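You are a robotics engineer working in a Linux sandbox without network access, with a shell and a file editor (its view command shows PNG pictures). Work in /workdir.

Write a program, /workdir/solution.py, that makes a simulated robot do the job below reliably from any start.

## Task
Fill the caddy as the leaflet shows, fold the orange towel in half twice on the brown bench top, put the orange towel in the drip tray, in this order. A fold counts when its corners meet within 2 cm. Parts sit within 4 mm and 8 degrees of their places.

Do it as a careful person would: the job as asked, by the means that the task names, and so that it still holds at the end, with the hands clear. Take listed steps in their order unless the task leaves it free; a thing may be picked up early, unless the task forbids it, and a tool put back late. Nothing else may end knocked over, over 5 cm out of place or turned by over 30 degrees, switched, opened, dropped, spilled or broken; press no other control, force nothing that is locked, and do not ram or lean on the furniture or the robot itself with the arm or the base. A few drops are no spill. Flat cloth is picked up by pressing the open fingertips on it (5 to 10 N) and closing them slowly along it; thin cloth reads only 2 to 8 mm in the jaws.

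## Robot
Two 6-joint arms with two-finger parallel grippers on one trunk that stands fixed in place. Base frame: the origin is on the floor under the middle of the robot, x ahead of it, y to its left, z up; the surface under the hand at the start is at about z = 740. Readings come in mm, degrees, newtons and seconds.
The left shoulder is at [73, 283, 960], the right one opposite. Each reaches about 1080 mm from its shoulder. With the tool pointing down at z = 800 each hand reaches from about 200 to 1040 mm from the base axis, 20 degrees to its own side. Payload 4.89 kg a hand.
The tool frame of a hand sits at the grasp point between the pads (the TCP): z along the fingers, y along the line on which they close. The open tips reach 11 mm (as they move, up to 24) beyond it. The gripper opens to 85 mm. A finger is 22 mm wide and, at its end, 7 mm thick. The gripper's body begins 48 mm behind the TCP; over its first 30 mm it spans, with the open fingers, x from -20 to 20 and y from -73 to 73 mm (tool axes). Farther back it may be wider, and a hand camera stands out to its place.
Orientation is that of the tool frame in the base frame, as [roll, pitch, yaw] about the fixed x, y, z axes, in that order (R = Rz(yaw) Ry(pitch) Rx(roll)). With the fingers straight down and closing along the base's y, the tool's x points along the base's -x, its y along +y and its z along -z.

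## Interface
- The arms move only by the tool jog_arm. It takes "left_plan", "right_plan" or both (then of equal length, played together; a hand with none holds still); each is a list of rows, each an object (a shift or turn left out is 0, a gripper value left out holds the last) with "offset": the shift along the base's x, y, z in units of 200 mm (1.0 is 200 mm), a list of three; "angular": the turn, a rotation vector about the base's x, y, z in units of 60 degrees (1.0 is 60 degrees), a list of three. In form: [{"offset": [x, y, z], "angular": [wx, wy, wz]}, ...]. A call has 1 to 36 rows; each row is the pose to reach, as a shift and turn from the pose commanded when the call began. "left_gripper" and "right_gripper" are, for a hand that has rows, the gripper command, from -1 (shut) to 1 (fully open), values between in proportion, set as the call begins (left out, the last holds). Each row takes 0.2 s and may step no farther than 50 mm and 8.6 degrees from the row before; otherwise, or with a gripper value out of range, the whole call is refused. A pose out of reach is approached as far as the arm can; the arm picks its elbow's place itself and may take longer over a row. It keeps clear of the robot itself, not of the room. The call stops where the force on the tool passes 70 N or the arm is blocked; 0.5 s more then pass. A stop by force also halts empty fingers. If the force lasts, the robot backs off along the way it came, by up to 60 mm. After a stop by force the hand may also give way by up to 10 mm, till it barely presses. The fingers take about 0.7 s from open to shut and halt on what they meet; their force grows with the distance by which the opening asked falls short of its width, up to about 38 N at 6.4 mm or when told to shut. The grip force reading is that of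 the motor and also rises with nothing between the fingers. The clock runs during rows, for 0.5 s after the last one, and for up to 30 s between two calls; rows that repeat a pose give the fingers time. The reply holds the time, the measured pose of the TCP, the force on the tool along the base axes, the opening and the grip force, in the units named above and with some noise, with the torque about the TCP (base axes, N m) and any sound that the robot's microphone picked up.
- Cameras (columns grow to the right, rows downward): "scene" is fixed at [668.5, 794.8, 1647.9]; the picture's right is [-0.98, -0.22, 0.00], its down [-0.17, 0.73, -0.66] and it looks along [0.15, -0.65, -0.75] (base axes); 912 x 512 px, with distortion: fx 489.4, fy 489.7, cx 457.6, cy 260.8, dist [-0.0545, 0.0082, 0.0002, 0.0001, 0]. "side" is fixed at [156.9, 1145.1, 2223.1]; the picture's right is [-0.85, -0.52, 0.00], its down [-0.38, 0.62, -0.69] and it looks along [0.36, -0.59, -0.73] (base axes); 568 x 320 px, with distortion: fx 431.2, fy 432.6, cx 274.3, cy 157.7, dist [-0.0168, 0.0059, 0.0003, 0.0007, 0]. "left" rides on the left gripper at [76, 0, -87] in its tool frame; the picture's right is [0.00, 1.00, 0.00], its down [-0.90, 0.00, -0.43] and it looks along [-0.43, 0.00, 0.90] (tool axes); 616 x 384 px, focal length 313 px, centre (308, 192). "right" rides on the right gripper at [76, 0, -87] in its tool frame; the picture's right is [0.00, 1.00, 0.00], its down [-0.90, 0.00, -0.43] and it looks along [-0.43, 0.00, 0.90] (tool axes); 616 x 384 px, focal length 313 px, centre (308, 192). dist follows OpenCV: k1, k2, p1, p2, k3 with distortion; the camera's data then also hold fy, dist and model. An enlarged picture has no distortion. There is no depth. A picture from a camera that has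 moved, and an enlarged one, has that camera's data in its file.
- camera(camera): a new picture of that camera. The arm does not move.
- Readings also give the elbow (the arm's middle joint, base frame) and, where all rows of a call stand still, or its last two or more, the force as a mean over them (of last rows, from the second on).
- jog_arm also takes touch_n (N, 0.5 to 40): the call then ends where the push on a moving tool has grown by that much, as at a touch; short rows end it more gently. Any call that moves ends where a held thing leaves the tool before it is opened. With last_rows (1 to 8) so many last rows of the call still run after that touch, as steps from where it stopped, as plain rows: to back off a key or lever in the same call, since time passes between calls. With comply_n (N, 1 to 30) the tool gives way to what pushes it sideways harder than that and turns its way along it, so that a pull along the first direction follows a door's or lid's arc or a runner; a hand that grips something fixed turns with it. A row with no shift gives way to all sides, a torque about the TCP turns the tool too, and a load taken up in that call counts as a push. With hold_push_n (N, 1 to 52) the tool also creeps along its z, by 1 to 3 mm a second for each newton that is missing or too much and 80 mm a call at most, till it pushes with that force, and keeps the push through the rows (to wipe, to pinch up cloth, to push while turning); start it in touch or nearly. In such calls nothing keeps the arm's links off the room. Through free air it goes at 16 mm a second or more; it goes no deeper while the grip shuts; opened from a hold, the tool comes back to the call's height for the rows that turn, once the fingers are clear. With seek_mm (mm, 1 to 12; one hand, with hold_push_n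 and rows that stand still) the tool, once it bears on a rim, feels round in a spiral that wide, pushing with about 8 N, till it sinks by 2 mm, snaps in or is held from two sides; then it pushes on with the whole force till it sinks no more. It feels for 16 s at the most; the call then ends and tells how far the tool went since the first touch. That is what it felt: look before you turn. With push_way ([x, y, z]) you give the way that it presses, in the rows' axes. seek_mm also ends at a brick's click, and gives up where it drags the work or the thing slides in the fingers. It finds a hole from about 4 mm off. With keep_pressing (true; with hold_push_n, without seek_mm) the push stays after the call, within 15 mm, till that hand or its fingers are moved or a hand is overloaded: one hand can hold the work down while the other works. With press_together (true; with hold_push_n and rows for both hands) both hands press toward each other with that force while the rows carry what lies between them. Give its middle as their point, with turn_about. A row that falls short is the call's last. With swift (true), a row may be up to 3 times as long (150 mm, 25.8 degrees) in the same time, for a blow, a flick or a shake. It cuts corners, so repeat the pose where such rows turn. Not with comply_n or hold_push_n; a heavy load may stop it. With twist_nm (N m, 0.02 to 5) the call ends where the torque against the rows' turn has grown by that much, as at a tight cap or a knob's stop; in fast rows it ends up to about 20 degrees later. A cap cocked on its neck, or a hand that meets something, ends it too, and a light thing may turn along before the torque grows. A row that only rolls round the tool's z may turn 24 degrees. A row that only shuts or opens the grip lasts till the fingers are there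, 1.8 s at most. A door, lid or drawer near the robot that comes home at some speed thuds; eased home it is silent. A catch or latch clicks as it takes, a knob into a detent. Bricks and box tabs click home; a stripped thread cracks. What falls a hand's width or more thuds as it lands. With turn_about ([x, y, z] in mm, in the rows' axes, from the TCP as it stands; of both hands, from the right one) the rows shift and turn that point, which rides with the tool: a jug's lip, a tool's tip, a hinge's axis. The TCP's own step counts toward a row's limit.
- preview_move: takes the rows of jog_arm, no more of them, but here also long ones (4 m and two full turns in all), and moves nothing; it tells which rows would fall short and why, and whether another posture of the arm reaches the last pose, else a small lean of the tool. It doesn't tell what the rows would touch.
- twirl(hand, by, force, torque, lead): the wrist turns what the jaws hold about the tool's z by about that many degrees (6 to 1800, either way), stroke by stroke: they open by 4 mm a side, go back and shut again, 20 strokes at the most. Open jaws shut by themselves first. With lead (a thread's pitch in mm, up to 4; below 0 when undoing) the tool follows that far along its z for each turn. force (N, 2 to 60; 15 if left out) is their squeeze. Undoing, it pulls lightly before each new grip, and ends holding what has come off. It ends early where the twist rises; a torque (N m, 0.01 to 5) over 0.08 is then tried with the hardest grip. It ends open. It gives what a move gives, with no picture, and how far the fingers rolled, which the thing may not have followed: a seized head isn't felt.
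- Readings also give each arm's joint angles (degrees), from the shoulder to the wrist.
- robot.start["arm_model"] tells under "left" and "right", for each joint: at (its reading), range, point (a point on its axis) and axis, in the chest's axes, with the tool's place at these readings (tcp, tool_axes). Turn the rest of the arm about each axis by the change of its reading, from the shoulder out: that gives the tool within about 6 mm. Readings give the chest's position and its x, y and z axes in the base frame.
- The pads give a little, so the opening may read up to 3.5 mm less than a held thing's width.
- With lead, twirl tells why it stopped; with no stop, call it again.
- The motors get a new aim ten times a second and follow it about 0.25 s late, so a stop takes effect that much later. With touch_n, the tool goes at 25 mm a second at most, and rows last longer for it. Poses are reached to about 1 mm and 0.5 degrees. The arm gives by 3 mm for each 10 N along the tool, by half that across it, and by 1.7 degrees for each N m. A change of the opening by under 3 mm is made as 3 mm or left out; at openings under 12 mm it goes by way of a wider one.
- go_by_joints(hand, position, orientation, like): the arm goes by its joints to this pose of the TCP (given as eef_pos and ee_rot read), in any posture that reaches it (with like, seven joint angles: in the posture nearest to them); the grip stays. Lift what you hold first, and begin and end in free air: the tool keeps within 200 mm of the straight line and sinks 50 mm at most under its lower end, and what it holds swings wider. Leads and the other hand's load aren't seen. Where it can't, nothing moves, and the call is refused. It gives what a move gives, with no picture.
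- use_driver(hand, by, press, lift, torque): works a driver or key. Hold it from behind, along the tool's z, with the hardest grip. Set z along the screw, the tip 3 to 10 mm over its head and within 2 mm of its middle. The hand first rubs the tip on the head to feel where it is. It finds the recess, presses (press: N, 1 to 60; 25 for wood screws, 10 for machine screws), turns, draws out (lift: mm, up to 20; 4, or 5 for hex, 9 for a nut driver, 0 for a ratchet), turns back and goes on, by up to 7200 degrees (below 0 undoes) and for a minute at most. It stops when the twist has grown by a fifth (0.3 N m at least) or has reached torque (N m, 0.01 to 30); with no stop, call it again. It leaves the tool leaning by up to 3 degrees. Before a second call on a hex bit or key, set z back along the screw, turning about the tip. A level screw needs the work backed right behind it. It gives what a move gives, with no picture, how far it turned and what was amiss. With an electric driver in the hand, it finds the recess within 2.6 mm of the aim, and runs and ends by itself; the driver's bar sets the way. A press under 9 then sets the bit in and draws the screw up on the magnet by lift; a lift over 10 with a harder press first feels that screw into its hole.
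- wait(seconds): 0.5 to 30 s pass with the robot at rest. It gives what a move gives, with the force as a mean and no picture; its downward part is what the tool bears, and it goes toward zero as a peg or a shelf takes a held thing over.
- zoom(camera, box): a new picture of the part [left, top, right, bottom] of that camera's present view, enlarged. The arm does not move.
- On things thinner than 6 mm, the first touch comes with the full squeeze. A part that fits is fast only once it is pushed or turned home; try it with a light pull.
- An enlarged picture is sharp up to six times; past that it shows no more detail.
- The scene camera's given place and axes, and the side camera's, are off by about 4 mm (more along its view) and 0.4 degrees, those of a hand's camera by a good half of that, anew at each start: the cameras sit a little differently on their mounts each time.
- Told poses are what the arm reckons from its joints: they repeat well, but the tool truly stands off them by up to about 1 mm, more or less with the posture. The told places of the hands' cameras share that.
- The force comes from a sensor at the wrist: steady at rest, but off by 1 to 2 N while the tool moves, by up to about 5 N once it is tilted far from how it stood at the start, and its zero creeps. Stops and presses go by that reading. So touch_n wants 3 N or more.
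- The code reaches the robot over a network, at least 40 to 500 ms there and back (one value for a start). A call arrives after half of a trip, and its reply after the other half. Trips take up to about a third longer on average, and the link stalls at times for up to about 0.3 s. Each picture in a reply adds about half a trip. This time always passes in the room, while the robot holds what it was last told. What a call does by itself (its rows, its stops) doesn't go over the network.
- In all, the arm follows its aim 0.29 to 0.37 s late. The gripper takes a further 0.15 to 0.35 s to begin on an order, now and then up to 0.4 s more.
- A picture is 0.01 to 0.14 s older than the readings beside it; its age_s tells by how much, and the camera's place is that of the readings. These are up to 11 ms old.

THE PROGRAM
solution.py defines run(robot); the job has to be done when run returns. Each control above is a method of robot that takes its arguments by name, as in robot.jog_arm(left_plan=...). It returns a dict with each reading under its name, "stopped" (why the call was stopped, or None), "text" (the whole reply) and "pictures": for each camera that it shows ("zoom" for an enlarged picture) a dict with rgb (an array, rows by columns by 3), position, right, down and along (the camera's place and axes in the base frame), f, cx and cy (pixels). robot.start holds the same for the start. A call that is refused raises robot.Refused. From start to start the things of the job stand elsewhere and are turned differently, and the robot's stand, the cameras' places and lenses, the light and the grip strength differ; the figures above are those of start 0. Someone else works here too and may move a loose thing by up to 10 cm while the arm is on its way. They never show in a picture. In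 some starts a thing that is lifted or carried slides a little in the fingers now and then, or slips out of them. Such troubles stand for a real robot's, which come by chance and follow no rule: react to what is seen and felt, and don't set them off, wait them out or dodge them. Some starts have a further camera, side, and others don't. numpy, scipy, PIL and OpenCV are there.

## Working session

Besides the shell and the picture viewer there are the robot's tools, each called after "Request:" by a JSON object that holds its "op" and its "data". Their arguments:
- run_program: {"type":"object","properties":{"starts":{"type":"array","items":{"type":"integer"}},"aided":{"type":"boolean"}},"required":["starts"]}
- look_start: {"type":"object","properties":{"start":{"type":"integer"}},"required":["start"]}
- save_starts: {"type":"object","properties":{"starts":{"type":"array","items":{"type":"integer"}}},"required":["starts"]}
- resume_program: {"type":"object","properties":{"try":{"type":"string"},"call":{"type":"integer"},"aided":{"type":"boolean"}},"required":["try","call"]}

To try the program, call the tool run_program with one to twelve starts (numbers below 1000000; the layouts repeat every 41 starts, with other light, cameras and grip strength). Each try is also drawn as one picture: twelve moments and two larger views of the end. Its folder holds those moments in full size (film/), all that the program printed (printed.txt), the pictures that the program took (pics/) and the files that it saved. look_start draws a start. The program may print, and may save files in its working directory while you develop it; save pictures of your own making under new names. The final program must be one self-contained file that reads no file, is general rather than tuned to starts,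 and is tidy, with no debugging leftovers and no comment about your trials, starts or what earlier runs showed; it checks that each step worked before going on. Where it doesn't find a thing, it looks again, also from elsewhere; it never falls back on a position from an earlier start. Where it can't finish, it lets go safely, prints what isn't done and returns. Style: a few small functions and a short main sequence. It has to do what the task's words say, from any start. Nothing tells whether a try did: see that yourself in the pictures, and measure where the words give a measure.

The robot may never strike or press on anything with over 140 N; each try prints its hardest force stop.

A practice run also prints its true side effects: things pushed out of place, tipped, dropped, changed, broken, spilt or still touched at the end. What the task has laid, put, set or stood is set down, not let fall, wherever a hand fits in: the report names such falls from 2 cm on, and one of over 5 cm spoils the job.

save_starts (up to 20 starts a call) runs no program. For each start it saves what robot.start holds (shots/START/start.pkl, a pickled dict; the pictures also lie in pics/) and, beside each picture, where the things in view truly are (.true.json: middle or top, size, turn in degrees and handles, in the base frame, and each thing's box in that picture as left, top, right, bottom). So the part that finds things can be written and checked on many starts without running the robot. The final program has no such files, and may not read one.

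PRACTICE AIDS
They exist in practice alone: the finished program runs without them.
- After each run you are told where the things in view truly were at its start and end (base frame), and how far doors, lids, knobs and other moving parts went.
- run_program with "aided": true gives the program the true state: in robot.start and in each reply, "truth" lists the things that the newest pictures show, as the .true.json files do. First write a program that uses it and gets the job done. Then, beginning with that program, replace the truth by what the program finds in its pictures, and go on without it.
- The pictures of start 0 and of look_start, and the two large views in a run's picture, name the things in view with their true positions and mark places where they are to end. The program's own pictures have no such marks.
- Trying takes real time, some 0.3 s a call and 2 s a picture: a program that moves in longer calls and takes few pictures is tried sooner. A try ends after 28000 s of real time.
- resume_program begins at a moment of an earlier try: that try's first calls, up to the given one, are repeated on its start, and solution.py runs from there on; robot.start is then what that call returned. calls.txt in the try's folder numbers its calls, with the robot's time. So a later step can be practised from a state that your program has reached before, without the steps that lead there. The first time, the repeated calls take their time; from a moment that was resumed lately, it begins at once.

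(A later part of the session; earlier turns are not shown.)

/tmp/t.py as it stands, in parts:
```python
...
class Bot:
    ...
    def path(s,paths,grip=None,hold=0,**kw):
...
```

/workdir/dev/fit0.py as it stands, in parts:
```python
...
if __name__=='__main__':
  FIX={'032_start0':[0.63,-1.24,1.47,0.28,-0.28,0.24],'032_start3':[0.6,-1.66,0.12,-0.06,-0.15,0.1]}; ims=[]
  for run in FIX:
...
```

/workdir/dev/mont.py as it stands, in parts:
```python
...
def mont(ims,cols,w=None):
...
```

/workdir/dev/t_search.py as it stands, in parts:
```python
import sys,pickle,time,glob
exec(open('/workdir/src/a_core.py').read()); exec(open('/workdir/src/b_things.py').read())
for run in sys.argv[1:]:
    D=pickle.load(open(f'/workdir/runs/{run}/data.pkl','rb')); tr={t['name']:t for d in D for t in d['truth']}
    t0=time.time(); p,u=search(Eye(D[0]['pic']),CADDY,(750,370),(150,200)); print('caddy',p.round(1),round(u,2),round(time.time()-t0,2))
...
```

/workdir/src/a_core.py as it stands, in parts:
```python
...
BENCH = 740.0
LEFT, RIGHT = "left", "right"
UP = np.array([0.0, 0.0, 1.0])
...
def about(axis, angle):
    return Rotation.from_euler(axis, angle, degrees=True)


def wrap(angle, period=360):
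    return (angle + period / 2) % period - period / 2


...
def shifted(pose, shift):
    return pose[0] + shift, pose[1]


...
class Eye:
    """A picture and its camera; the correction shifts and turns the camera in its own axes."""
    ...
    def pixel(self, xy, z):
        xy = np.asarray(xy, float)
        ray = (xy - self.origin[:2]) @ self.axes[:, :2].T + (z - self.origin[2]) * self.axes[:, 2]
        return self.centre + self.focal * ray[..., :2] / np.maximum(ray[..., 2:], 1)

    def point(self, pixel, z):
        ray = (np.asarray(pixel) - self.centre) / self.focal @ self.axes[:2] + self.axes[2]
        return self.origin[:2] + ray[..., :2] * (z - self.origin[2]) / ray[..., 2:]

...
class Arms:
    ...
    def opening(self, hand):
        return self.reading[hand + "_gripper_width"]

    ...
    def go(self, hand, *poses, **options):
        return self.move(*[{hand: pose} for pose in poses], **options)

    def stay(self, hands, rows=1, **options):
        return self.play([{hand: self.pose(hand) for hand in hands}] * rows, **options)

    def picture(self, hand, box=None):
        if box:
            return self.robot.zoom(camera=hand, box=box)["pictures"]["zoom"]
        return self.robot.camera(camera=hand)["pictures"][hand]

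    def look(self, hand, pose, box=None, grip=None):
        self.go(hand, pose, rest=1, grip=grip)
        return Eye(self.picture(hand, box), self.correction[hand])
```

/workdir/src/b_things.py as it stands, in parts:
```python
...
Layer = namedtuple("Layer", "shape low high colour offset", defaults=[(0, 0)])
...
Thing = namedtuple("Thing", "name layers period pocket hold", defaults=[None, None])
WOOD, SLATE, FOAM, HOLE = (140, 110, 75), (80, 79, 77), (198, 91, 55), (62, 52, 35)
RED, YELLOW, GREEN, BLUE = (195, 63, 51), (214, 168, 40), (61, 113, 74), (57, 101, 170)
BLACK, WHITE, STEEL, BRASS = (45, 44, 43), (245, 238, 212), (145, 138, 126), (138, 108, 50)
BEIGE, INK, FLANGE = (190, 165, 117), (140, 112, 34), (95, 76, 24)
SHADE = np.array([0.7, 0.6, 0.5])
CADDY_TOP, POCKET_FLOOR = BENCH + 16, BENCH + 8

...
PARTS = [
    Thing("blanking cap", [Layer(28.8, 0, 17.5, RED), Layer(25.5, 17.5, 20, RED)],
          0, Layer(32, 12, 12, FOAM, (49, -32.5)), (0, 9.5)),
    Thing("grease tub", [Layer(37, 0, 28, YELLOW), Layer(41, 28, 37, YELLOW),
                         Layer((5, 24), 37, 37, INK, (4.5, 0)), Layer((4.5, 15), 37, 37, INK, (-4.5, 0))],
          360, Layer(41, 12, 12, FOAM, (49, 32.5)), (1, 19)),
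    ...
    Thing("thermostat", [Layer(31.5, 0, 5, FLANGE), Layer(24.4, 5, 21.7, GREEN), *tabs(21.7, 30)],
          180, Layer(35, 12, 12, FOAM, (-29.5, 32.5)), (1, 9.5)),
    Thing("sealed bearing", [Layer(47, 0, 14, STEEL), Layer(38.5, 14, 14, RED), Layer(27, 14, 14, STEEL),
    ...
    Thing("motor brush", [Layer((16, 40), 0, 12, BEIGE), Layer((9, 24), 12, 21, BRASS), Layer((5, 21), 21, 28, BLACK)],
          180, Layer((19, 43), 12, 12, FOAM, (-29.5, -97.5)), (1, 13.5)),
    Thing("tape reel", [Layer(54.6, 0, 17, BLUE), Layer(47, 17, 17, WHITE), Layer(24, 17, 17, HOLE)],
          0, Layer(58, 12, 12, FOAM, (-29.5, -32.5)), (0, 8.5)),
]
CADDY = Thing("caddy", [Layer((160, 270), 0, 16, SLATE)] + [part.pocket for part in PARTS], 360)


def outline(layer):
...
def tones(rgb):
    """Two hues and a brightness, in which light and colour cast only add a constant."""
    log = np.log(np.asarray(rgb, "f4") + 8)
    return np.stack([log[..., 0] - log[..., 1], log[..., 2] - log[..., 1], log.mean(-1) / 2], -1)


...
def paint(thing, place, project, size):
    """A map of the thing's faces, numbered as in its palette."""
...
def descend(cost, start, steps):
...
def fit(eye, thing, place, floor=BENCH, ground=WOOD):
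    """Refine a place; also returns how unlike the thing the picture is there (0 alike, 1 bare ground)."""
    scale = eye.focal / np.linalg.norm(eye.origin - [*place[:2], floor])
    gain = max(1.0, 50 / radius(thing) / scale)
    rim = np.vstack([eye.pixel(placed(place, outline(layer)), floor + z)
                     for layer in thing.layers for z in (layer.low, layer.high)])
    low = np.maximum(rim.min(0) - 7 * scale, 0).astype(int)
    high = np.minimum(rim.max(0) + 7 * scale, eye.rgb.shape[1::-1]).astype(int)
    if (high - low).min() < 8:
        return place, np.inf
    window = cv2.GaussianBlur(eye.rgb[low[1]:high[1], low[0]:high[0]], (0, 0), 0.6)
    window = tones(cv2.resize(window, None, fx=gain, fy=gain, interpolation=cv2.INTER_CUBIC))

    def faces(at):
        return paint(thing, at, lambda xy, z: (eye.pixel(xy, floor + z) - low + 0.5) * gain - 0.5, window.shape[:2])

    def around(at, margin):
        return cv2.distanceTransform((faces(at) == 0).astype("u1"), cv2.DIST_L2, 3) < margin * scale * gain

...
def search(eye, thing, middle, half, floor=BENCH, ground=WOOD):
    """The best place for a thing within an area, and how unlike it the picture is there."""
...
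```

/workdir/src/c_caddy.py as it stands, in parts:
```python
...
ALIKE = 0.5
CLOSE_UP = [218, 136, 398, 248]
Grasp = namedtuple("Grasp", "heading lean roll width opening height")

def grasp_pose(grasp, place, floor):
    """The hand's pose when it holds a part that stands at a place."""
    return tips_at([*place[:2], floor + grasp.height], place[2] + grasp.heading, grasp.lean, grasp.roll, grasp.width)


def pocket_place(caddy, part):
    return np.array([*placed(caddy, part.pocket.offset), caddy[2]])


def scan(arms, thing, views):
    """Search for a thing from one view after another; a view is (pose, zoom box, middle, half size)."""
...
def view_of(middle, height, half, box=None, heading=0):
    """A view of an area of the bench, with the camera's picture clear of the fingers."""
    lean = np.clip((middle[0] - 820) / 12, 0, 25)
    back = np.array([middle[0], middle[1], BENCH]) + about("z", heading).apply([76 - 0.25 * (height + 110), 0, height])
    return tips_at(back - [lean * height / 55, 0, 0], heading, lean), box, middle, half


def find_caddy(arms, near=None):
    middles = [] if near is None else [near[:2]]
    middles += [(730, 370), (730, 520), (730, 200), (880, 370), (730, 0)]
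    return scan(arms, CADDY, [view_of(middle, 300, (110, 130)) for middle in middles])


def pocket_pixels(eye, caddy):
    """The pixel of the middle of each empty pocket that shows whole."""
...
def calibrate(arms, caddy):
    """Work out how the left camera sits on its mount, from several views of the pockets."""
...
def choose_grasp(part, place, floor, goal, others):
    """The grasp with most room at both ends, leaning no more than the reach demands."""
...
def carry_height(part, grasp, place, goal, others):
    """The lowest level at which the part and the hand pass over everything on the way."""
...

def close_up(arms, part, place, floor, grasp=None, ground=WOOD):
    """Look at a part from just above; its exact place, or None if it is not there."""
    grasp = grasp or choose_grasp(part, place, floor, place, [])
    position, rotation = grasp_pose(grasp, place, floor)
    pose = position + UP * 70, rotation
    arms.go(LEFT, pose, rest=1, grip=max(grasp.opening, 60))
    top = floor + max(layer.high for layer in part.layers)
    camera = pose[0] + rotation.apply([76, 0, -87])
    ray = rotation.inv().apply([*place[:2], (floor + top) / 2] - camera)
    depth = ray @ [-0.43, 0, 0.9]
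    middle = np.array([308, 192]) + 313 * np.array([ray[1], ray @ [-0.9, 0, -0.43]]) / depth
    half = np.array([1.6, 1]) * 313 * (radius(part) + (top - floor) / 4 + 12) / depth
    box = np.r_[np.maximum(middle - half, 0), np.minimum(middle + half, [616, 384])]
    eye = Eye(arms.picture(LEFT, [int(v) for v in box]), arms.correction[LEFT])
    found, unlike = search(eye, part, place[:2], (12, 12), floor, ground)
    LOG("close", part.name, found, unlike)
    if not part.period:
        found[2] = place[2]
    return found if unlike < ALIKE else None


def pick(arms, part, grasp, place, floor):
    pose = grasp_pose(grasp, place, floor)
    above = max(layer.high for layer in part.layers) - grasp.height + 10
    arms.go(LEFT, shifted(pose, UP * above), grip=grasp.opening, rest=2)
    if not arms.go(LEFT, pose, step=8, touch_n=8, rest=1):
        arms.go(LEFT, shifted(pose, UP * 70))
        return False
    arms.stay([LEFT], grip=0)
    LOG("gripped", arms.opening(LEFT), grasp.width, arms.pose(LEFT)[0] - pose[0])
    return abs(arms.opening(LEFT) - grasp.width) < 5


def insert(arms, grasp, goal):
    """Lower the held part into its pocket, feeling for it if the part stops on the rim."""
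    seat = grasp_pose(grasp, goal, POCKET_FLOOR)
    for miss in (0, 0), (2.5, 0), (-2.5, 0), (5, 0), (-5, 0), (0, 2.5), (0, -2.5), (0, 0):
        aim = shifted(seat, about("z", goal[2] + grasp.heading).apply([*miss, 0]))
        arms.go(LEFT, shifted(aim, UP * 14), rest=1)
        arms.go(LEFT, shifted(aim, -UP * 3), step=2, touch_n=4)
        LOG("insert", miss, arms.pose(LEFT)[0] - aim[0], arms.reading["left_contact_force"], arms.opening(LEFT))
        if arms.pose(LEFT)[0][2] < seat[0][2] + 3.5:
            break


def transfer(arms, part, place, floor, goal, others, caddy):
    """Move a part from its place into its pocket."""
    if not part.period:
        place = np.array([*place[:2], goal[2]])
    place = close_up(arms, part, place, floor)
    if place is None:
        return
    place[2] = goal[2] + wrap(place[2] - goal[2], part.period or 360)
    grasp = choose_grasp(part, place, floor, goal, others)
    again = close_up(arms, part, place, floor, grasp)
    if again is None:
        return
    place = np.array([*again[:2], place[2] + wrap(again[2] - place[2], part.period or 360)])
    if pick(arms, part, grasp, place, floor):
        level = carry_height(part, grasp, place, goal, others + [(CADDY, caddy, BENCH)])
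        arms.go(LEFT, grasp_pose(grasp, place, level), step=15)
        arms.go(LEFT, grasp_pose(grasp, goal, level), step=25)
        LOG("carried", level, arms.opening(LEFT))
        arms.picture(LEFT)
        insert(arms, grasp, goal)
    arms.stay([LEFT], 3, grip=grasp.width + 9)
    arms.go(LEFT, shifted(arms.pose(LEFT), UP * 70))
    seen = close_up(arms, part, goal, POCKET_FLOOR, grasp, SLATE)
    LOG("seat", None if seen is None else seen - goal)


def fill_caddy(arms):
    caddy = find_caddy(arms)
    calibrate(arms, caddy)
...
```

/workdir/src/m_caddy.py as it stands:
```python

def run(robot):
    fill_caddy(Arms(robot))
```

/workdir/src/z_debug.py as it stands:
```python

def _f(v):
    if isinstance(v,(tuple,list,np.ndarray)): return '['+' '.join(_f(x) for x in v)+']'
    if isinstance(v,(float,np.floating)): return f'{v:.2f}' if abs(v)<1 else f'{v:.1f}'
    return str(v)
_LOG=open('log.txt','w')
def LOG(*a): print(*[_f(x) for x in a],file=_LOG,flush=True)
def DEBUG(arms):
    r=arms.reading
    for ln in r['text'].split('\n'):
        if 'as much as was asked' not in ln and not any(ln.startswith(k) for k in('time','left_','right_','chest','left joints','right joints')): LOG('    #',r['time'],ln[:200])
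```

View /workdir/v/a.png

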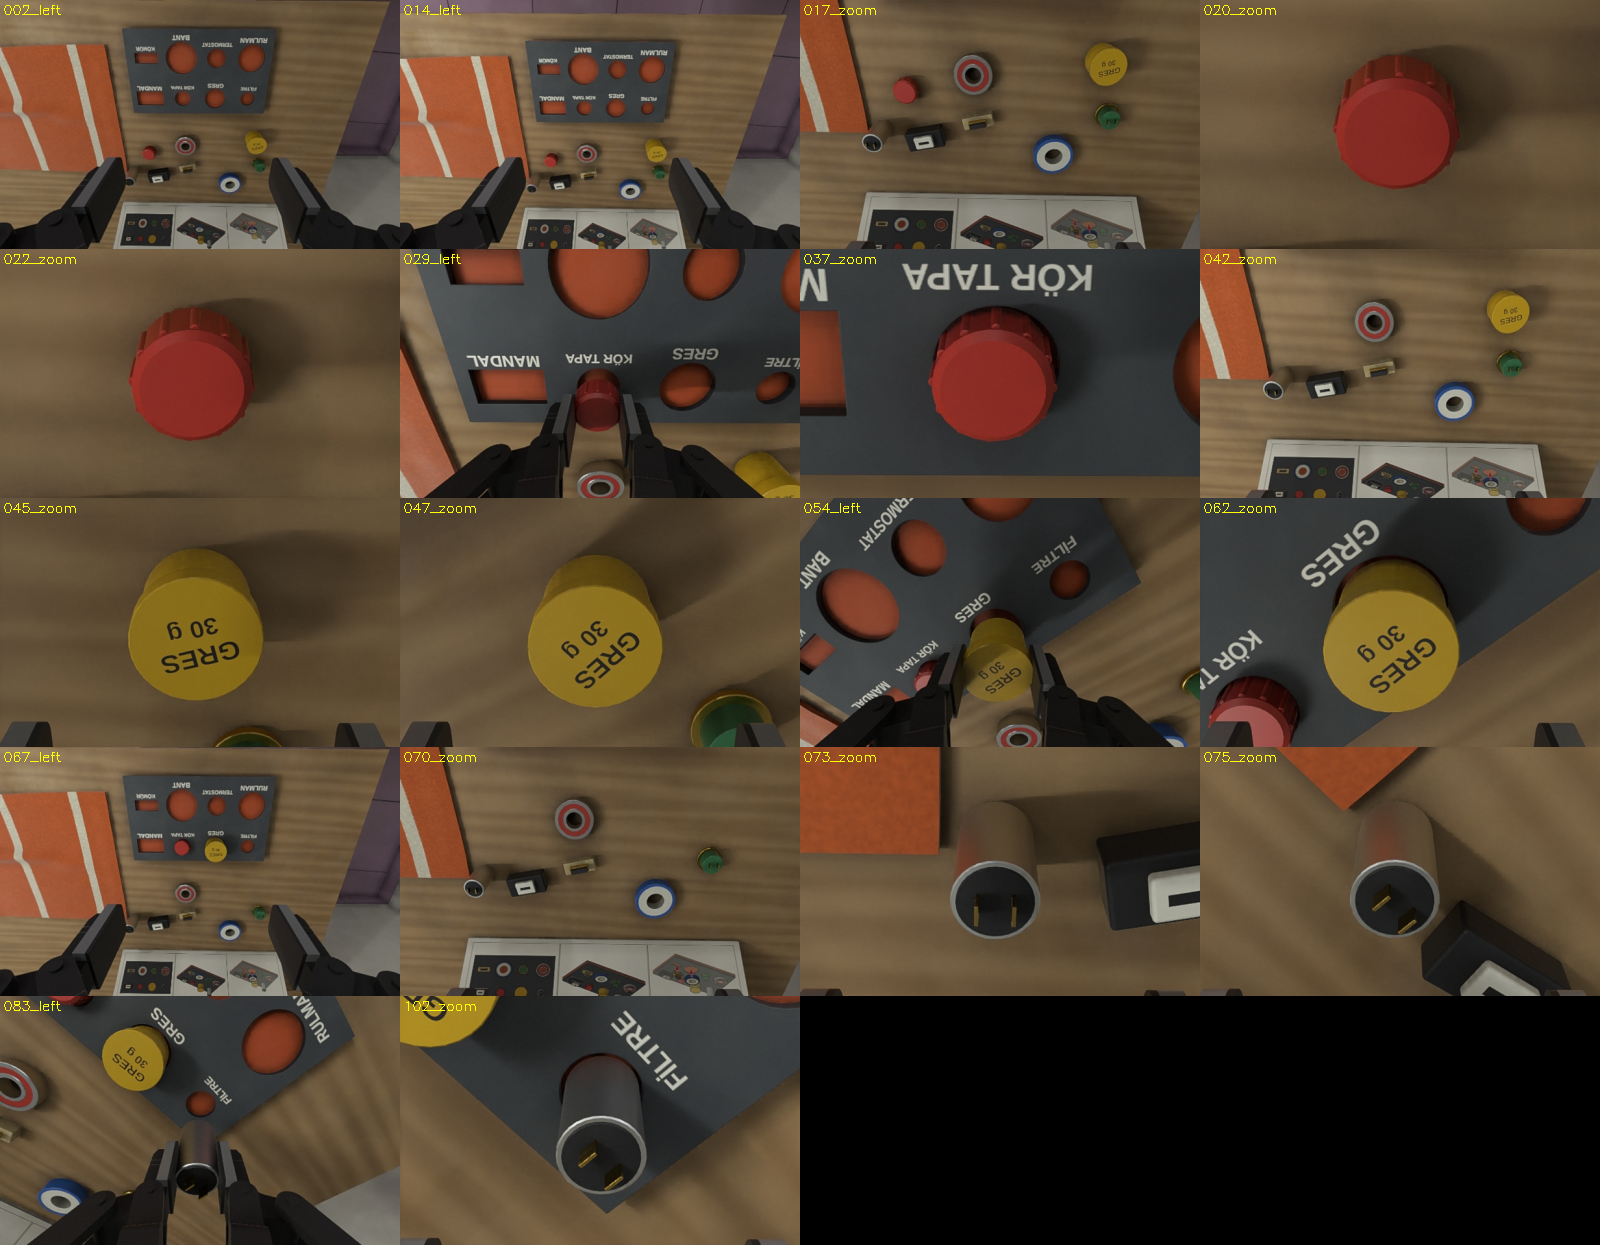

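```bash
cd /workdir/src && python3 - <<'EOF'
s=open('b_things.py').read()
s=s.replace("BENCH + 16, BENCH + 8","BENCH + 16, BENCH + 10").replace(", 12, 12, FOAM",", 13, 13, FOAM")
s=s.replace('''CADDY = Thing("caddy", [Layer((160, 270), 0, 16, SLATE)] + [part.pocket for part in PARTS], 360)

''','''

def caddy_with(parts):
    """The caddy with these parts in their pockets."""
    layers = [Layer((160, 270), 0, CADDY_TOP - BENCH, SLATE)] + [part.pocket for part in PARTS if part not in parts]
    rise = POCKET_FLOOR - BENCH
    layers += [Layer(shape, low + rise, high + rise, colour, np.add(offset, part.pocket.offset))
               for part in parts for shape, low, high, colour, offset in part.layers]
    return Thing("caddy", layers, 360)

''')
s=s.replace("(1, 13.5))","(1, 13))").replace("(0, 8.5))","(0, 8))").replace("(0, 9.5))","(0, 8.5))").replace("(1, 9.5))","(1, 9))")
open('b_things.py','w').write(s)
s=open('c_caddy.py').read()
s=s.replace('''def find_caddy(arms, near=None):
    middles = [] if near is None else [near[:2]]
    middles += [(730, 370), (730, 520), (730, 200), (880, 370), (730, 0)]
    return scan(arms, CADDY, [view_of(middle, 300, (110, 130)) for middle in middles])
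''','''def find_caddy(arms, seated, near=None):
    middles = [] if near is None else [near[:2]]
    middles += [(730, 370), (730, 520), (730, 200), (880, 370), (730, 0)]
    return scan(arms, caddy_with(seated), [view_of(middle, 240, (110, 130)) for middle in middles])
''').replace("            return place\n    raise","            return place, eye\n    raise")
a=s.index('def insert('); 
s=s[:a]+'''def insert(arms, grasp, goal):
    """Lower the held part into its pocket, tapping round for it if the part stops on the rim."""
    seat = grasp_pose(grasp, goal, POCKET_FLOOR)
    axes, heights = about("z", goal[2] + grasp.heading), []

    def tap(miss):
        aim = shifted(seat, axes.apply([*miss, 0]))
        arms.go(LEFT, shifted(arms.pose(LEFT), UP * 9) if heights else arms.pose(LEFT),
                shifted(aim, UP * max(heights + [3]) + UP * 9), rest=1)
        arms.go(LEFT, shifted(aim, -UP * 3), step=2, touch_n=4)
        heights.append(arms.pose(LEFT)[0][2] - seat[0][2])
        LOG("insert", miss, arms.pose(LEFT)[0] - aim[0], arms.reading["left_contact_force"], arms.opening(LEFT))

    for miss in TAPS:
        tap(miss)
        if heights[-1] < max(2.5, max(heights) - 3.5) or arms.opening(LEFT) < grasp.width - 5:
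            return
        if heights[-1] > min(heights) + 3.5:
            break
    tap(TAPS[np.argmin(heights)])


def transfer(arms, part, place, floor, goal, others):
    """Move a part from its place into its pocket; True if it is then seen to sit there."""
    place = np.array([*place[:2], goal[2] + (wrap(place[2] - goal[2], part.period) if part.period else 0)])
    for _ in range(3):
        grasp = choose_grasp(part, place, floor, goal, others[1:])
        before, place = place, close_up(arms, part, place, floor, grasp)
        if place is None:
            return False
        if (np.abs(place - before) < (5, 5, 12)).all():
            break
    held = pick(arms, part, grasp, place, floor)
    if held:
        level = carry_height(part, grasp, place, goal, others)
        held = arms.go(LEFT, grasp_pose(grasp, place, level), step=15) and arms.go(LEFT, grasp_pose(grasp, goal, level), step=25)
        LOG("carried", level, arms.opening(LEFT), held)
        arms.picture(LEFT)
    if held:
        insert(arms, grasp, goal)
    arms.stay([LEFT], 3, grip=grasp.width + 9)
    arms.go(LEFT, shifted(arms.pose(LEFT), UP * 70))
    seen = close_up(arms, part, goal, POCKET_FLOOR, grasp, SLATE) if held else None
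    LOG("seat", None if seen is None else seen - goal)
    return seen is not None and np.hypot(*(seen - goal)[:2]) < 3.5 and abs(seen[2] - goal[2]) < 6.5


def fill_caddy(arms):
    caddy, _ = find_caddy(arms, [])
    calibrate(arms, caddy)
    seated = []
    for number, part in enumerate(PARTS):
        for _ in range(3):
            caddy, eye = find_caddy(arms, seated, caddy)
            goal, pixels = pocket_place(caddy, part), pocket_pixels(eye, caddy)
            if part.pocket.offset in pixels:
                goal[:2] = eye.point(pixels[part.pocket.offset], (CADDY_TOP + POCKET_FLOOR) / 2)
            LOG("=====", part.name, goal - pocket_place((710, 370, 0), part), len(pixels))
            pose, box, middle, half = view_of((940, 370), 320, (170, 250), [116, 10, 500, 250])
            eye = arms.look(LEFT, pose, box, grip=85)
            loose = [(other, *search(eye, other, middle, half)) for other in PARTS[number:]]
            LOG("survey", *[f"{place[0]:.0f},{place[1]:.0f}:{unlike:.2f}" for _, place, unlike in loose])
            if loose[0][2] > 0.7:
                break
            others = [(caddy_with([]), caddy, BENCH)] + [(other, place, BENCH) for other, place, unlike in loose[1:] if unlike < 0.7]
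            others += [(other, pocket_place(caddy, other), POCKET_FLOOR) for other in seated]
            if transfer(arms, part, loose[0][1], BENCH, goal, others):
                break
        seated.append(part)
    find_caddy(arms, seated, caddy)

'''
s=s.replace('''CLOSE_UP = [218, 136, 398, 248]
''','''TAPS = [(0, 0), (1.8, 0), (-1.8, 0), (0.9, 1.6), (-0.9, -1.6), (-0.9, 1.6), (0.9, -1.6),
        (3.6, 0), (-3.6, 0), (5.4, 0), (-5.4, 0), (2.7, 1.6), (-2.7, -1.6), (-2.7, 1.6), (2.7, -1.6)]
''')
s=s.replace('''def close_up(arms, part, place, floor, grasp=None, ground=WOOD):''','''def close_up(arms, part, place, floor, grasp, ground=WOOD):''').replace("    grasp = grasp or choose_grasp(part, place, floor, place, [])\n","")
s=s.replace('''    if not part.period:
        found[2] = place[2]
    return found if''','''    found[2] = place[2] + (wrap(found[2] - place[2], part.period) if part.period else 0)
    return found if''')
s=s.replace('''    arms.go(LEFT, shifted(pose, UP * above), grip=grasp.opening, rest=2)
    if not arms.go(LEFT, pose, step=8, touch_n=8, rest=1):
        arms.go(LEFT, shifted(pose, UP * 70))
        return False''','''    arms.go(LEFT, shifted(pose, UP * above), grip=grasp.opening, rest=2)
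    if not arms.go(LEFT, pose, step=8, touch_n=8, rest=1):
        return False''')
open('c_caddy.py','w').write(s)
EOF
cat a_core.py b_things.py c_caddy.py m_caddy.py z_debug.py > ../solution.py
```

```text
(no output)
```

Request:
{"op": "run_program", "data": {"starts": [0,3]}}

```text
start 0: the program ran to its end; ended at 270 s after 168 calls; force stops 0; side effects: none; picture: runs/035_start0/film.png
truly, at the start (base frame, mm): mains filter middle [948.0, 212.0, 767.0], turned -92.0 degrees; grease tub middle [856.0, 494.0, 759.0], turned -75.0 degrees; blanking cap middle [892.0, 255.0, 750.0], turned -63.0 degrees; door catch middle [957.0, 272.0, 754.0], turned -80.0 degrees; sealed bearing middle [873.0, 339.0, 747.0], turned -87.0 degrees; thermostat middle [926.0, 515.0, 755.0], turned -87.0 degrees; tape reel middle [983.0, 448.0, 748.0], turned -86.0 degrees; motor brush middle [933.0, 344.0, 754.0], turned -79.0 degrees; orange towel middle [805.0, -15.0, 744.0], its own corners [[671.0, -225.0, 743.0], [944.0, -225.0, 743.0], [953.0, 192.0, 743.0], [657.0, 194.0, 744.0]], 99% lying open; brown bench top top [960.0, 0.0, 740.0], turned -90.0 degrees; drip top [861.0, -369.0, 744.0], turned -89.0 degrees; spares caddy middle [710.0, 370.0, 748.0], turned -90.0 degrees; drip tray middle [861.0, -369.0, 752.0], turned -89.0 degrees
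truly, at the end (base frame, mm): mains filter middle [758.0, 467.0, 777.0], turned -91.0 degrees; grease tub middle [758.0, 402.0, 768.0], turned -86.0 degrees; blanking cap middle [758.0, 337.0, 760.0], turned -63.0 degrees; door catch middle [759.0, 272.0, 764.0], turned -90.0 degrees; sealed bearing middle [681.0, 468.0, 757.0], turned -87.0 degrees; thermostat middle [680.0, 403.0, 765.0], turned -89.0 degrees; tape reel middle [680.0, 337.0, 758.0], turned -86.0 degrees; motor brush middle [681.0, 272.0, 764.0], turned -90.0 degrees; orange towel middle [805.0, -15.0, 744.0], its own corners [[671.0, -225.0, 743.0], [944.0, -225.0, 743.0], [953.0, 192.0, 743.0], [657.0, 194.0, 744.0]], 99% lying open; brown bench top top [960.0, 0.0, 740.0], turned -90.0 degrees; drip top [861.0, -369.0, 744.0], turned -89.0 degrees; spares caddy middle [710.0, 370.0, 748.0], turned -90.0 degrees; drip tray middle [861.0, -369.0, 752.0], turned -89.0 degrees

start 3: the program ran to its end; ended at 342 s after 178 calls; force stops 0; side effects: none; picture: runs/035_start3/film.png
truly, at the start (base frame, mm): mains filter middle [1014.0, 225.0, 767.0], turned -74.0 degrees; grease tub middle [875.0, 498.0, 759.0], turned -72.0 degrees; blanking cap middle [872.0, 220.0, 750.0], turned -103.0 degrees; door catch middle [935.0, 240.0, 754.0], turned -97.0 degrees; sealed bearing middle [849.0, 332.0, 747.0], turned -89.0 degrees; thermostat middle [1054.0, 509.0, 755.0], turned -103.0 degrees; tape reel middle [951.0, 389.0, 748.0], turned -46.0 degrees; motor brush middle [843.0, 426.0, 754.0], turned -60.0 degrees; orange towel middle [805.0, -15.0, 744.0], its own corners [[671.0, -225.0, 743.0], [944.0, -225.0, 743.0], [953.0, 192.0, 743.0], [657.0, 194.0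, 744.0]], 99% lying open; brown bench top top [960.0, 0.0, 740.0], turned -90.0 degrees; drip top [890.0, -392.0, 744.0], turned -112.0 degrees; spares caddy middle [710.0, 370.0, 748.0], turned -90.0 degrees; drip tray middle [890.0, -392.0, 752.0], turned -112.0 degrees
truly, at the end (base frame, mm): mains filter middle [757.0, 468.0, 777.0], turned -88.0 degrees; grease tub middle [758.0, 403.0, 768.0], turned -89.0 degrees; blanking cap middle [757.0, 339.0, 760.0], turned -103.0 degrees; door catch middle [759.0, 272.0, 764.0], turned -90.0 degrees; sealed bearing middle [679.0, 468.0, 757.0], turned -89.0 degrees; thermostat middle [680.0, 403.0, 765.0], turned -93.0 degrees; tape reel middle [681.0, 339.0, 758.0], turned -46.0 degrees; motor brush middle [843.0, 426.0, 754.0], turned -60.0 degrees; orange towel middle [805.0, -15.0, 744.0], its own corners [[671.0, -225.0, 743.0], [944.0, -225.0, 743.0], [953.0, 192.0, 743.0], [657.0, 194.0, 744.0]], 99% lying open; brown bench top top [960.0, 0.0, 740.0], turned -90.0 degrees; drip top [890.0, -392.0, 744.0], turned -112.0 degrees; spares caddy middle [710.0, 370.0, 748.0], turned -90.0 degrees; drip tray middle [890.0, -392.0, 752.0], turned -112.0 degrees
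```

```bash
cd /workdir; for s in 0 3; do grep -vE "^scan|^survey|^carried" runs/035_start$s/log.txt | tr '\n' ';' | sed 's/=====/\n/g; s/ blanking cap\| grease tub\| mains filter\| sealed bearing\| door catch\| motor brush\| tape reel//2g'; echo; done; grep -E "^survey" runs/035_start3/log.txt | tail -5
```

```text
calibrate [8 8 8 8] [2.1 -0.91 0.71 0.30 -0.07 0.20 710.0 370.3 -0.07] 0.65;
 blanking cap [0.11 -0.08 0.00] 8;grasp [-9.1 25.6 [0.00 0 0 28.8 44.8 8.5]];close [893.5 256.0 0.00] 0.23;gripped 28.8 28.8 [0.02 0.25 0.13];insert [0 0] [-0.11 -0.12 0.23] [-0.40 -0.10 1.5] 28.8;close [759.0 337.4 0.00] 0.21;seat [-0.10 0.00 0.00];
 [-0.45 0.40 0.00] 8;grasp [-7.5 11.8 [-27.0 0 0 41 57 19.0]];close [857.1 494.5 10.5] 0.24;gripped 40.4 41 [-0.30 0.47 -0.33];insert [0 0] [0.25 -0.50 -0.33] [0.10 -0.20 1.0] 40.4;close [759.3 402.6 1.5] 0.28;seat [0.75 -0.27 1.5];
 [-0.17 0.07 -0.10] 7;grasp [-7.5 13.9 [49.0 5 0 25.3 41.3 22.7]];close [948.4 212.2 -1.0] 0.28;gripped 24.8 25.3 [0.31 0.62 0.43];insert [0 0] [0.25 0.12 0.63] [-0.30 0.60 1.8] 24.8;close [758.5 467.2 -0.50] 0.37;seat [-0.38 -0.38 -0.40];
 thermostat [-0.08 0.26 -0.05] 6;grasp thermostat [-9.6 29.3 [-2.2 0 0 24.4 40.4 9.0]];close thermostat [926.9 515.3 2.9] 0.18;gripped 24.8 24.4 [-0.75 -0.12 0.48];insert [0 0] [-0.12 0.24 0.48] [-0.30 0.40 1.1] 24.8;close thermostat [680.6 403.6 -0.48] 0.27;seat [0.17 0.83 -0.43];
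 [0.29 0.46 -0.05] 5;grasp [-6.8 12.0 [30.0 0 0 47 63 7.0]];close [873.0 339.5 0.00] 0.12;gripped 46.8 47 [-0.05 -0.05 0.17];insert [0 0] [0.21 0.14 0.07] [0.00 0.70 1.5] 46.8;close [681.0 468.2 0.00] 0.47;seat [0.20 0.28 0.00];
 [0.15 0.37 0.00] 4;grasp [-6.9 39.2 [-90 5 0 25 41 10.7]];close [957.8 271.7 10.4] 0.38;gripped 26.0 25 [0.48 -0.27 0.39];insert [0 0] [0.05 -0.08 6.0] [-0.20 0.60 2.4] 26.0;insert [1.8 0] [-0.25 -0.08 0.19] [0.00 0.20 0.70] 26.0;close [760.0 271.5 1.1] 0.57;seat None;
 [-0.29 -0.25 -0.29] 3;
 [0.26 0.66 -0.29] 3;grasp [-9.8 33.2 [-90 0 0 9 25 13.0]];close [934.0 343.1 11.6] 0.41;gripped 8.0 9 [0.12 -0.60 1.6];insert [0 0] [0.04 -0.26 7.3] [-0.20 -0.20 1.5] 8.0;insert [1.8 0] [0.35 -0.06 1.7] [0.10 -0.10 1.7] 8.0;close [682.1 271.6 -0.35] 0.56;seat None;
 [1.3 -1.9 -0.10] 3;
 [-0.15 0.46 -0.19] 3;grasp [-4.5 14.5 [45.2 5 0 54.6 70.6 8.7]];close [983.3 448.2 0.00] 0.14;gripped 54.0 54.6 [0.16 0.11 0.41];insert [0 0] [0.49 0.18 0.31] [-0.50 0.20 1.3] 54.0;close [680.1 337.6 0.00] 0.30;seat [-0.20 -0.38 0.00];
calibrate [8 8 8 8] [0.65 -0.84 0.21 -0.12 -0.11 -0.02 709.9 371.7 0.00] 0.64;
 blanking cap [-0.12 1.3 0.19] 8;grasp [-9.1 37.6 [-0.19 0 0 28.8 44.8 8.5]];close [873.0 220.7 0.00] 0.24;gripped 28.4 28.8 [0.55 0.12 0.63];insert [0 0] [0.22 0.02 0.43] [0.60 0.60 1.5] 28.4;close [759.0 339.7 0.00] 0.26;seat [0.10 0.95 0.00];
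 [-0.29 1.5 -0.10] 8;grasp [-7.7 12.5 [-31.9 0 0 41 57 19.0]];close [876.3 499.2 17.3] 0.23;gripped 39.9 41 [-0.20 0.17 -0.33];insert [0 0] [0.09 -0.44 0.07] [0.30 -0.50 1.4] 39.9;close [759.5 404.0 0.00] 0.29;seat [0.75 0.00 0.10];
 [-0.13 1.7 0.14] 7;grasp [-5.5 12.5 [-30.0 15 0 25.3 41.3 24.1]];close [1014.7 225.9 15.5] 0.33;gripped 24.4 25.3 [0.16 0.68 0.39];insert [0 0] [0.05 -0.36 5.1] [0.10 -1.0 0.60] 24.4;insert [1.8 0] [-0.21 0.24 4.8] [-0.90 -0.20 1.4] 24.4;insert [-1.8 0] [0.02 0.34 6.0] [0.60 0.10 1.0] 24.4;insert [0.90 1.6] [0.38 -0.00 6.1] [-0.10 0.20 1.4] 24.4;insert [-0.90 -1.6] [0.13 0.08 -0.21] [0.30 0.30 2.1] 24.4;close [757.6 469.0 1.5] 0.58;seat None;
 [-0.19 1.6 0.19] 6;
 thermostat [-0.01 1.4 -0.05] 5;grasp thermostat [-3.3 47.6 [11.0 25 0 24.4 40.4 12.4]];close thermostat [1055.0 510.2 -9.3] 0.23;gripped 24.8 24.4 [-0.47 -0.01 0.37];insert [0 0] [0.06 0.04 0.47] [-0.60 -0.50 1.8] 24.8;close thermostat [680.9 404.8 -1.6] 0.44;seat [0.38 0.95 -1.6];
 [-0.29 1.6 0.14] 5;grasp [-6.8 12.1 [-30.1 0 0 47 63 7.0]];close [849.6 333.1 0.00] 0.21;gripped 46.9 47 [-0.40 -0.20 0.37];insert [0 0] [0.19 -0.22 5.7] [0.40 -0.80 0.40] 46.9;insert [1.8 0] [-0.07 0.38 5.8] [-1.1 0.00 0.30] 46.9;insert [-1.8 0] [-0.15 -0.52 6.1] [0.90 -0.30 0.20] 46.9;insert [0.90 1.6] [0.01 -0.06 6.2] [-0.90 0.20 1.2] 46.9;insert [-0.90 -1.6] [0.17 0.31 2.3] [0.40 -0.60 -1.1] 46.9;close [679.4 469.1 0.00] 0.47;seat [-0.85 0.00 0.00];
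 [-0.10 1.5 0.33] 4;grasp [-8.1 42.4 [90 0 0 25 41 10.0]];close [935.2 241.3 -6.0] 0.26;gripped 26.1 25 [0.03 0.30 0.30];insert [0 0] [0.20 0.06 0.30] [0.20 0.10 0.80] 26.1;close [758.2 274.1 0.54] 0.36;seat [-0.75 0.10 0.21];
 [0.13 2.0 0.38] 3;grasp [-10.1 19.9 [-90 0 0 9 25 13.0]];close [845.9 423.0 30.0] 0.84;
 [0.09 1.6 0.33] 3;grasp [-10.1 20.2 [-90 0 0 9 25 13.0]];close [845.8 422.9 29.3] 0.87;
 [-0.18 1.7 0.48] 3;grasp [-10.1 20.2 [-90 0 0 9 25 13.0]];close [845.9 422.9 30.0] 0.85;
 [-0.13 1.9 0.19] 3;grasp [-5.8 15.4 [-45.2 0 0 54.6 70.6 8.0]];close [951.7 390.3 0.00] 0.13;gripped 54.8 54.6 [1.2 -0.08 0.23];insert [0 0] [-0.17 -0.34 3.4] [-0.80 -0.70 0.20] 54.8;insert [1.8 0] [0.26 0.13 0.23] [0.50 0.70 1.0] 54.8;close [681.7 339.3 0.00] 0.37;seat [1.3 -0.10 0.00];
survey 936,240:0.19 843,428:0.32 952,391:0.10
survey 843,428:0.33 952,391:0.11
survey 843,428:0.32 952,391:0.11
survey 843,428:0.30 952,391:0.11
survey 952,391:0.11
```

```bash
cd /workdir; cat > dev/pics.py <<'EOF'
import json,cv2,numpy as np,glob,os,sys
sys.path.insert(0,'/workdir/dev'); from mont import mont
exec(open('/workdir/src/a_core.py').read()); exec(open('/workdir/src/b_things.py').read())
def load(f):
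    p=json.load(open(f[:-4]+'.json')); p['rgb']=cv2.imread(f)[:,:,::-1]; p['position']=np.array(p['position']); return p
def truth(n):
    out={}
    for f in glob.glob(f'/workdir/shots/{n%41}/pics/*.true.json'):
        for t in json.load(open(f))['things']: out[t['name']]=t
    return out
def corr(run):
    for l in open(run+'/log.txt'):
        if l.startswith('calibrate'): return np.array(l.split('[')[2].split(']')[0].split(),float)[:6]
def closeups(run,name):
    t=truth(int(run.split('start')[-1]))[name]; T=np.array([*t['centre'][:2],t['yaw']+90]); out=[]
    for f in sorted(glob.glob(run+'/pics/*_zoom.png')):
        p=json.load(open(f[:-4]+'.json'))
        if p['position'][2]>1000: continue
        e=Eye(load(f),corr(run))
        if np.abs(e.pixel(T[:2],755)-[308,192]).max()<90: out.append((f,e,T))
    return out
def overlay(e,thing,place,floor=BENCH,gain=1.5):
    L=paint(thing,place,lambda xy,z:e.pixel(xy,floor+z),e.rgb.shape[:2]); im=(e.rgb*gain).clip(0,255).astype('u1')
    im[cv2.morphologyEx(L,cv2.MORPH_GRADIENT,np.array([[1,1],[1,0]],'u1'))>0]=(0,255,255); return im[:,108:508,::-1]
EOF
cat > /tmp/a.py <<'EOF'
exec(open('/workdir/dev/pics.py').read())
ims=[]
for run in('runs/035_start0','runs/035_start3'):
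    f,e,T=closeups(run,'motor brush')[0]; ims+=[(e.rgb*1.7).clip(0,255).astype('u1')[:,108:508,::-1],overlay(e,PARTS[6],T+[0,1.5*(run[-1]=='3'),0])]
cv2.imwrite('v/a.png',mont(ims,4))
EOF
python3 /tmp/a.py
```

```text
(no output)
```

View /workdir/v/a.png

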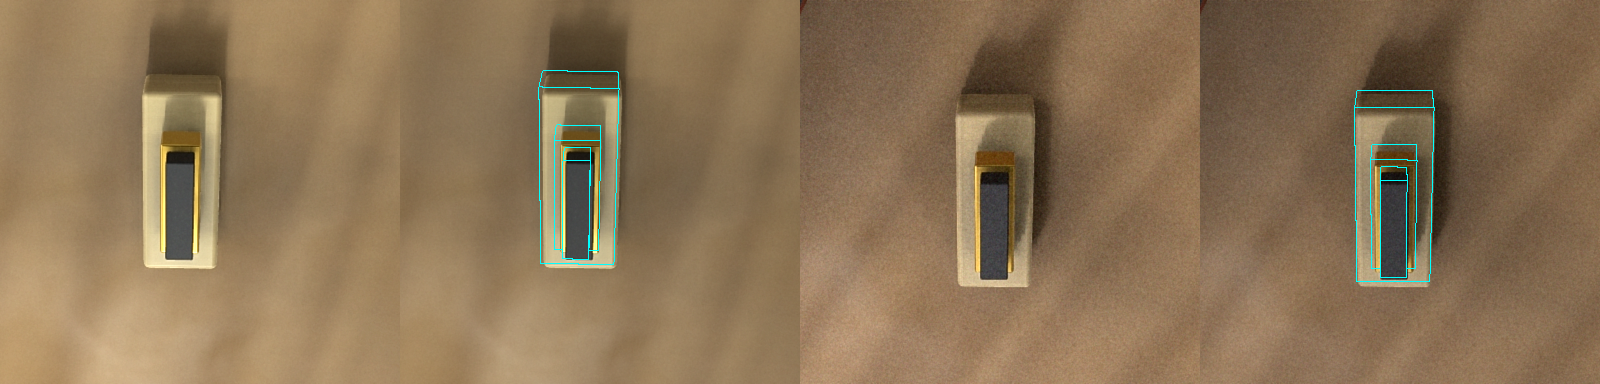

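```bash
cd /workdir; cat > /tmp/dims.py <<'EOF'
exec(open('/workdir/dev/pics.py').read())
import pickle
FIX={'032_start0':[2.1,-0.91,0.71,0.30,-0.07,0.20],'032_start3':[0.65,-0.84,0.21,-0.12,-0.11,-0.02]}
def views(name):
    V=[(e,T+[.5,1.3*(r[-1]=='3'),0]) for r in('runs/035_start0','runs/035_start3') for f,e,T in closeups(r,name)[:1]]
    for run in FIX:
        for d in pickle.load(open(f'runs/{run}/data.pkl','rb'))[6:]:
            if d['tag']==name: t=truth(int(run[-1]))[name]; V.append((Eye(d['pic'],np.array(FIX[run])),np.array([*t['centre'][:2],t['yaw']+90])+[.5,1.3*(run[-1]=='3'),0]))
    return V
M={'motor brush':(lambda p:[Layer((p[0],p[1]),0,p[2],BEIGE),Layer((p[3],p[4]),p[2],p[5],BRASS),Layer((p[6],p[7]),p[5],28,BLACK)],[15.7,39.7,12,8,22,22,5.2,19.5]),
'door catch':(lambda p:[Layer((p[0],p[1]),0,p[2],BLACK),Layer((p[3],p[4]),p[2],28,WHITE),Layer((p[5],p[6]),28,28,BLACK)],[25.5,49.5,21,14,24,3.4,13.5]),
'thermostat':(lambda p:[Layer(p[0],0,p[1],FLANGE),Layer(p[2],p[1],p[3],GREEN)]+[Layer((p[4],p[5]),p[3],30,BRASS,(0,s*p[6])) for s in(1,-1)],[31.5,5,24.4,21.7,5.5,1.3,5])}
for name,(mk,p) in M.items():
    V=views(name); S=[]
    def faces(e,p,T): return paint(Thing('',mk(p),0),T,lambda xy,z:e.pixel(xy,740+z),(384,616))
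    for e,T in V:
        near=cv2.dilate(faces(e,p,T),np.ones((19,19)))>0; F=tones(cv2.GaussianBlur(e.rgb,(0,0),.6)[near]); S.append((near,F-F.mean(0)))
    def cost(i,p,T):
        near,F=S[i]; n=faces(V[i][0],p,T)[near]; return 1-sum((np.bincount(n,t)**2/np.maximum(np.bincount(n),1)).sum() for t in F.T)/(F**2).sum()
    Ts=[T for e,T in V]
    for it in range(3):
        Ts=[descend(lambda T:cost(i,p,T),Ts[i],[.5,.5,1]) for i in range(len(V))]
        p=descend(lambda p:sum(cost(i,p,Ts[i]) for i in range(len(V))),p,[.6]*len(p))
    print(name,p.round(1),[(Ts[i]-V[i][1]).round(1).tolist() for i in range(len(V))])
    for i,(e,T) in enumerate(V):
        L=faces(e,p,Ts[i]); bg=np.median(e.rgb[(L==0)&(cv2.dilate(L,np.ones((120,120)))>0)],0)
        print('  ',*[str((np.median(e.rgb[L==k],0)/bg*WOOD).astype(int).tolist()).replace(' ','') for k in np.unique(L)[1:]])
EOF
python3 /tmp/dims.py
```

```text
motor brush [16.  39.8 14.4  7.7 23.4 21.8  5.  20.4] [[0.2, -0.1, 0.0], [0.0, -0.1, -0.2], [0.1, 0.0, 0.2], [0.5, 0.6, 0.2]]
   [92,71,41] [176,151,108] [111,77,25] [188,147,63] [28,23,18] [73,69,65]
   [96,73,43] [168,142,96] [110,67,15] [124,94,40] [28,22,17] [68,65,62]
   [121,99,66] [187,162,115] [143,102,36] [106,82,34] [38,33,30] [57,55,54]
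   [135,111,75] [170,148,105] [133,91,32] [88,66,25] [40,35,31] [53,51,51]
door catch [25.2 48.9 21.2 15.8 23.4  3.6 13.6] [[0.4, -0.5, 0.2], [-0.2, 0.4, 0.2], [-0.4, 0.5, -0.2], [0.9, -0.2, 0.5]]
   [28,21,14] [62,59,53] [87,79,62] [240,223,189] [75,71,64]
   [59,49,41] [40,39,39] [202,197,179] [245,242,221] [40,41,41]
   [35,27,21] [44,44,43] [144,136,121] [252,243,220] [47,45,44]
   [35,28,20] [43,43,40] [135,125,109] [251,244,218] [46,45,43]
thermostat [31.5  5.2 25.  21.5  5.8  1.2  5. ] [[0.2, 0.4, 0.8], [0.5, -0.1, 3.5], [-0.2, 0.2, 1.2], [0.8, 0.0, 0.0]]
   [109,75,30] [99,83,27] [59,79,42] [62,116,72] [46,71,27] [120,96,42] [40,69,30] [130,102,40]
   [104,65,16] [93,83,27] [45,71,39] [62,113,73] [46,74,31] [138,114,49] [49,75,31] [140,114,51]
   [87,61,23] [87,70,23] [55,69,35] [61,113,73] [44,73,34] [118,103,50] [38,62,32] [113,103,53]
   [91,55,14] [78,70,21] [41,70,39] [59,110,73] [43,68,25] [133,110,53] [50,75,33] [131,115,60]
```

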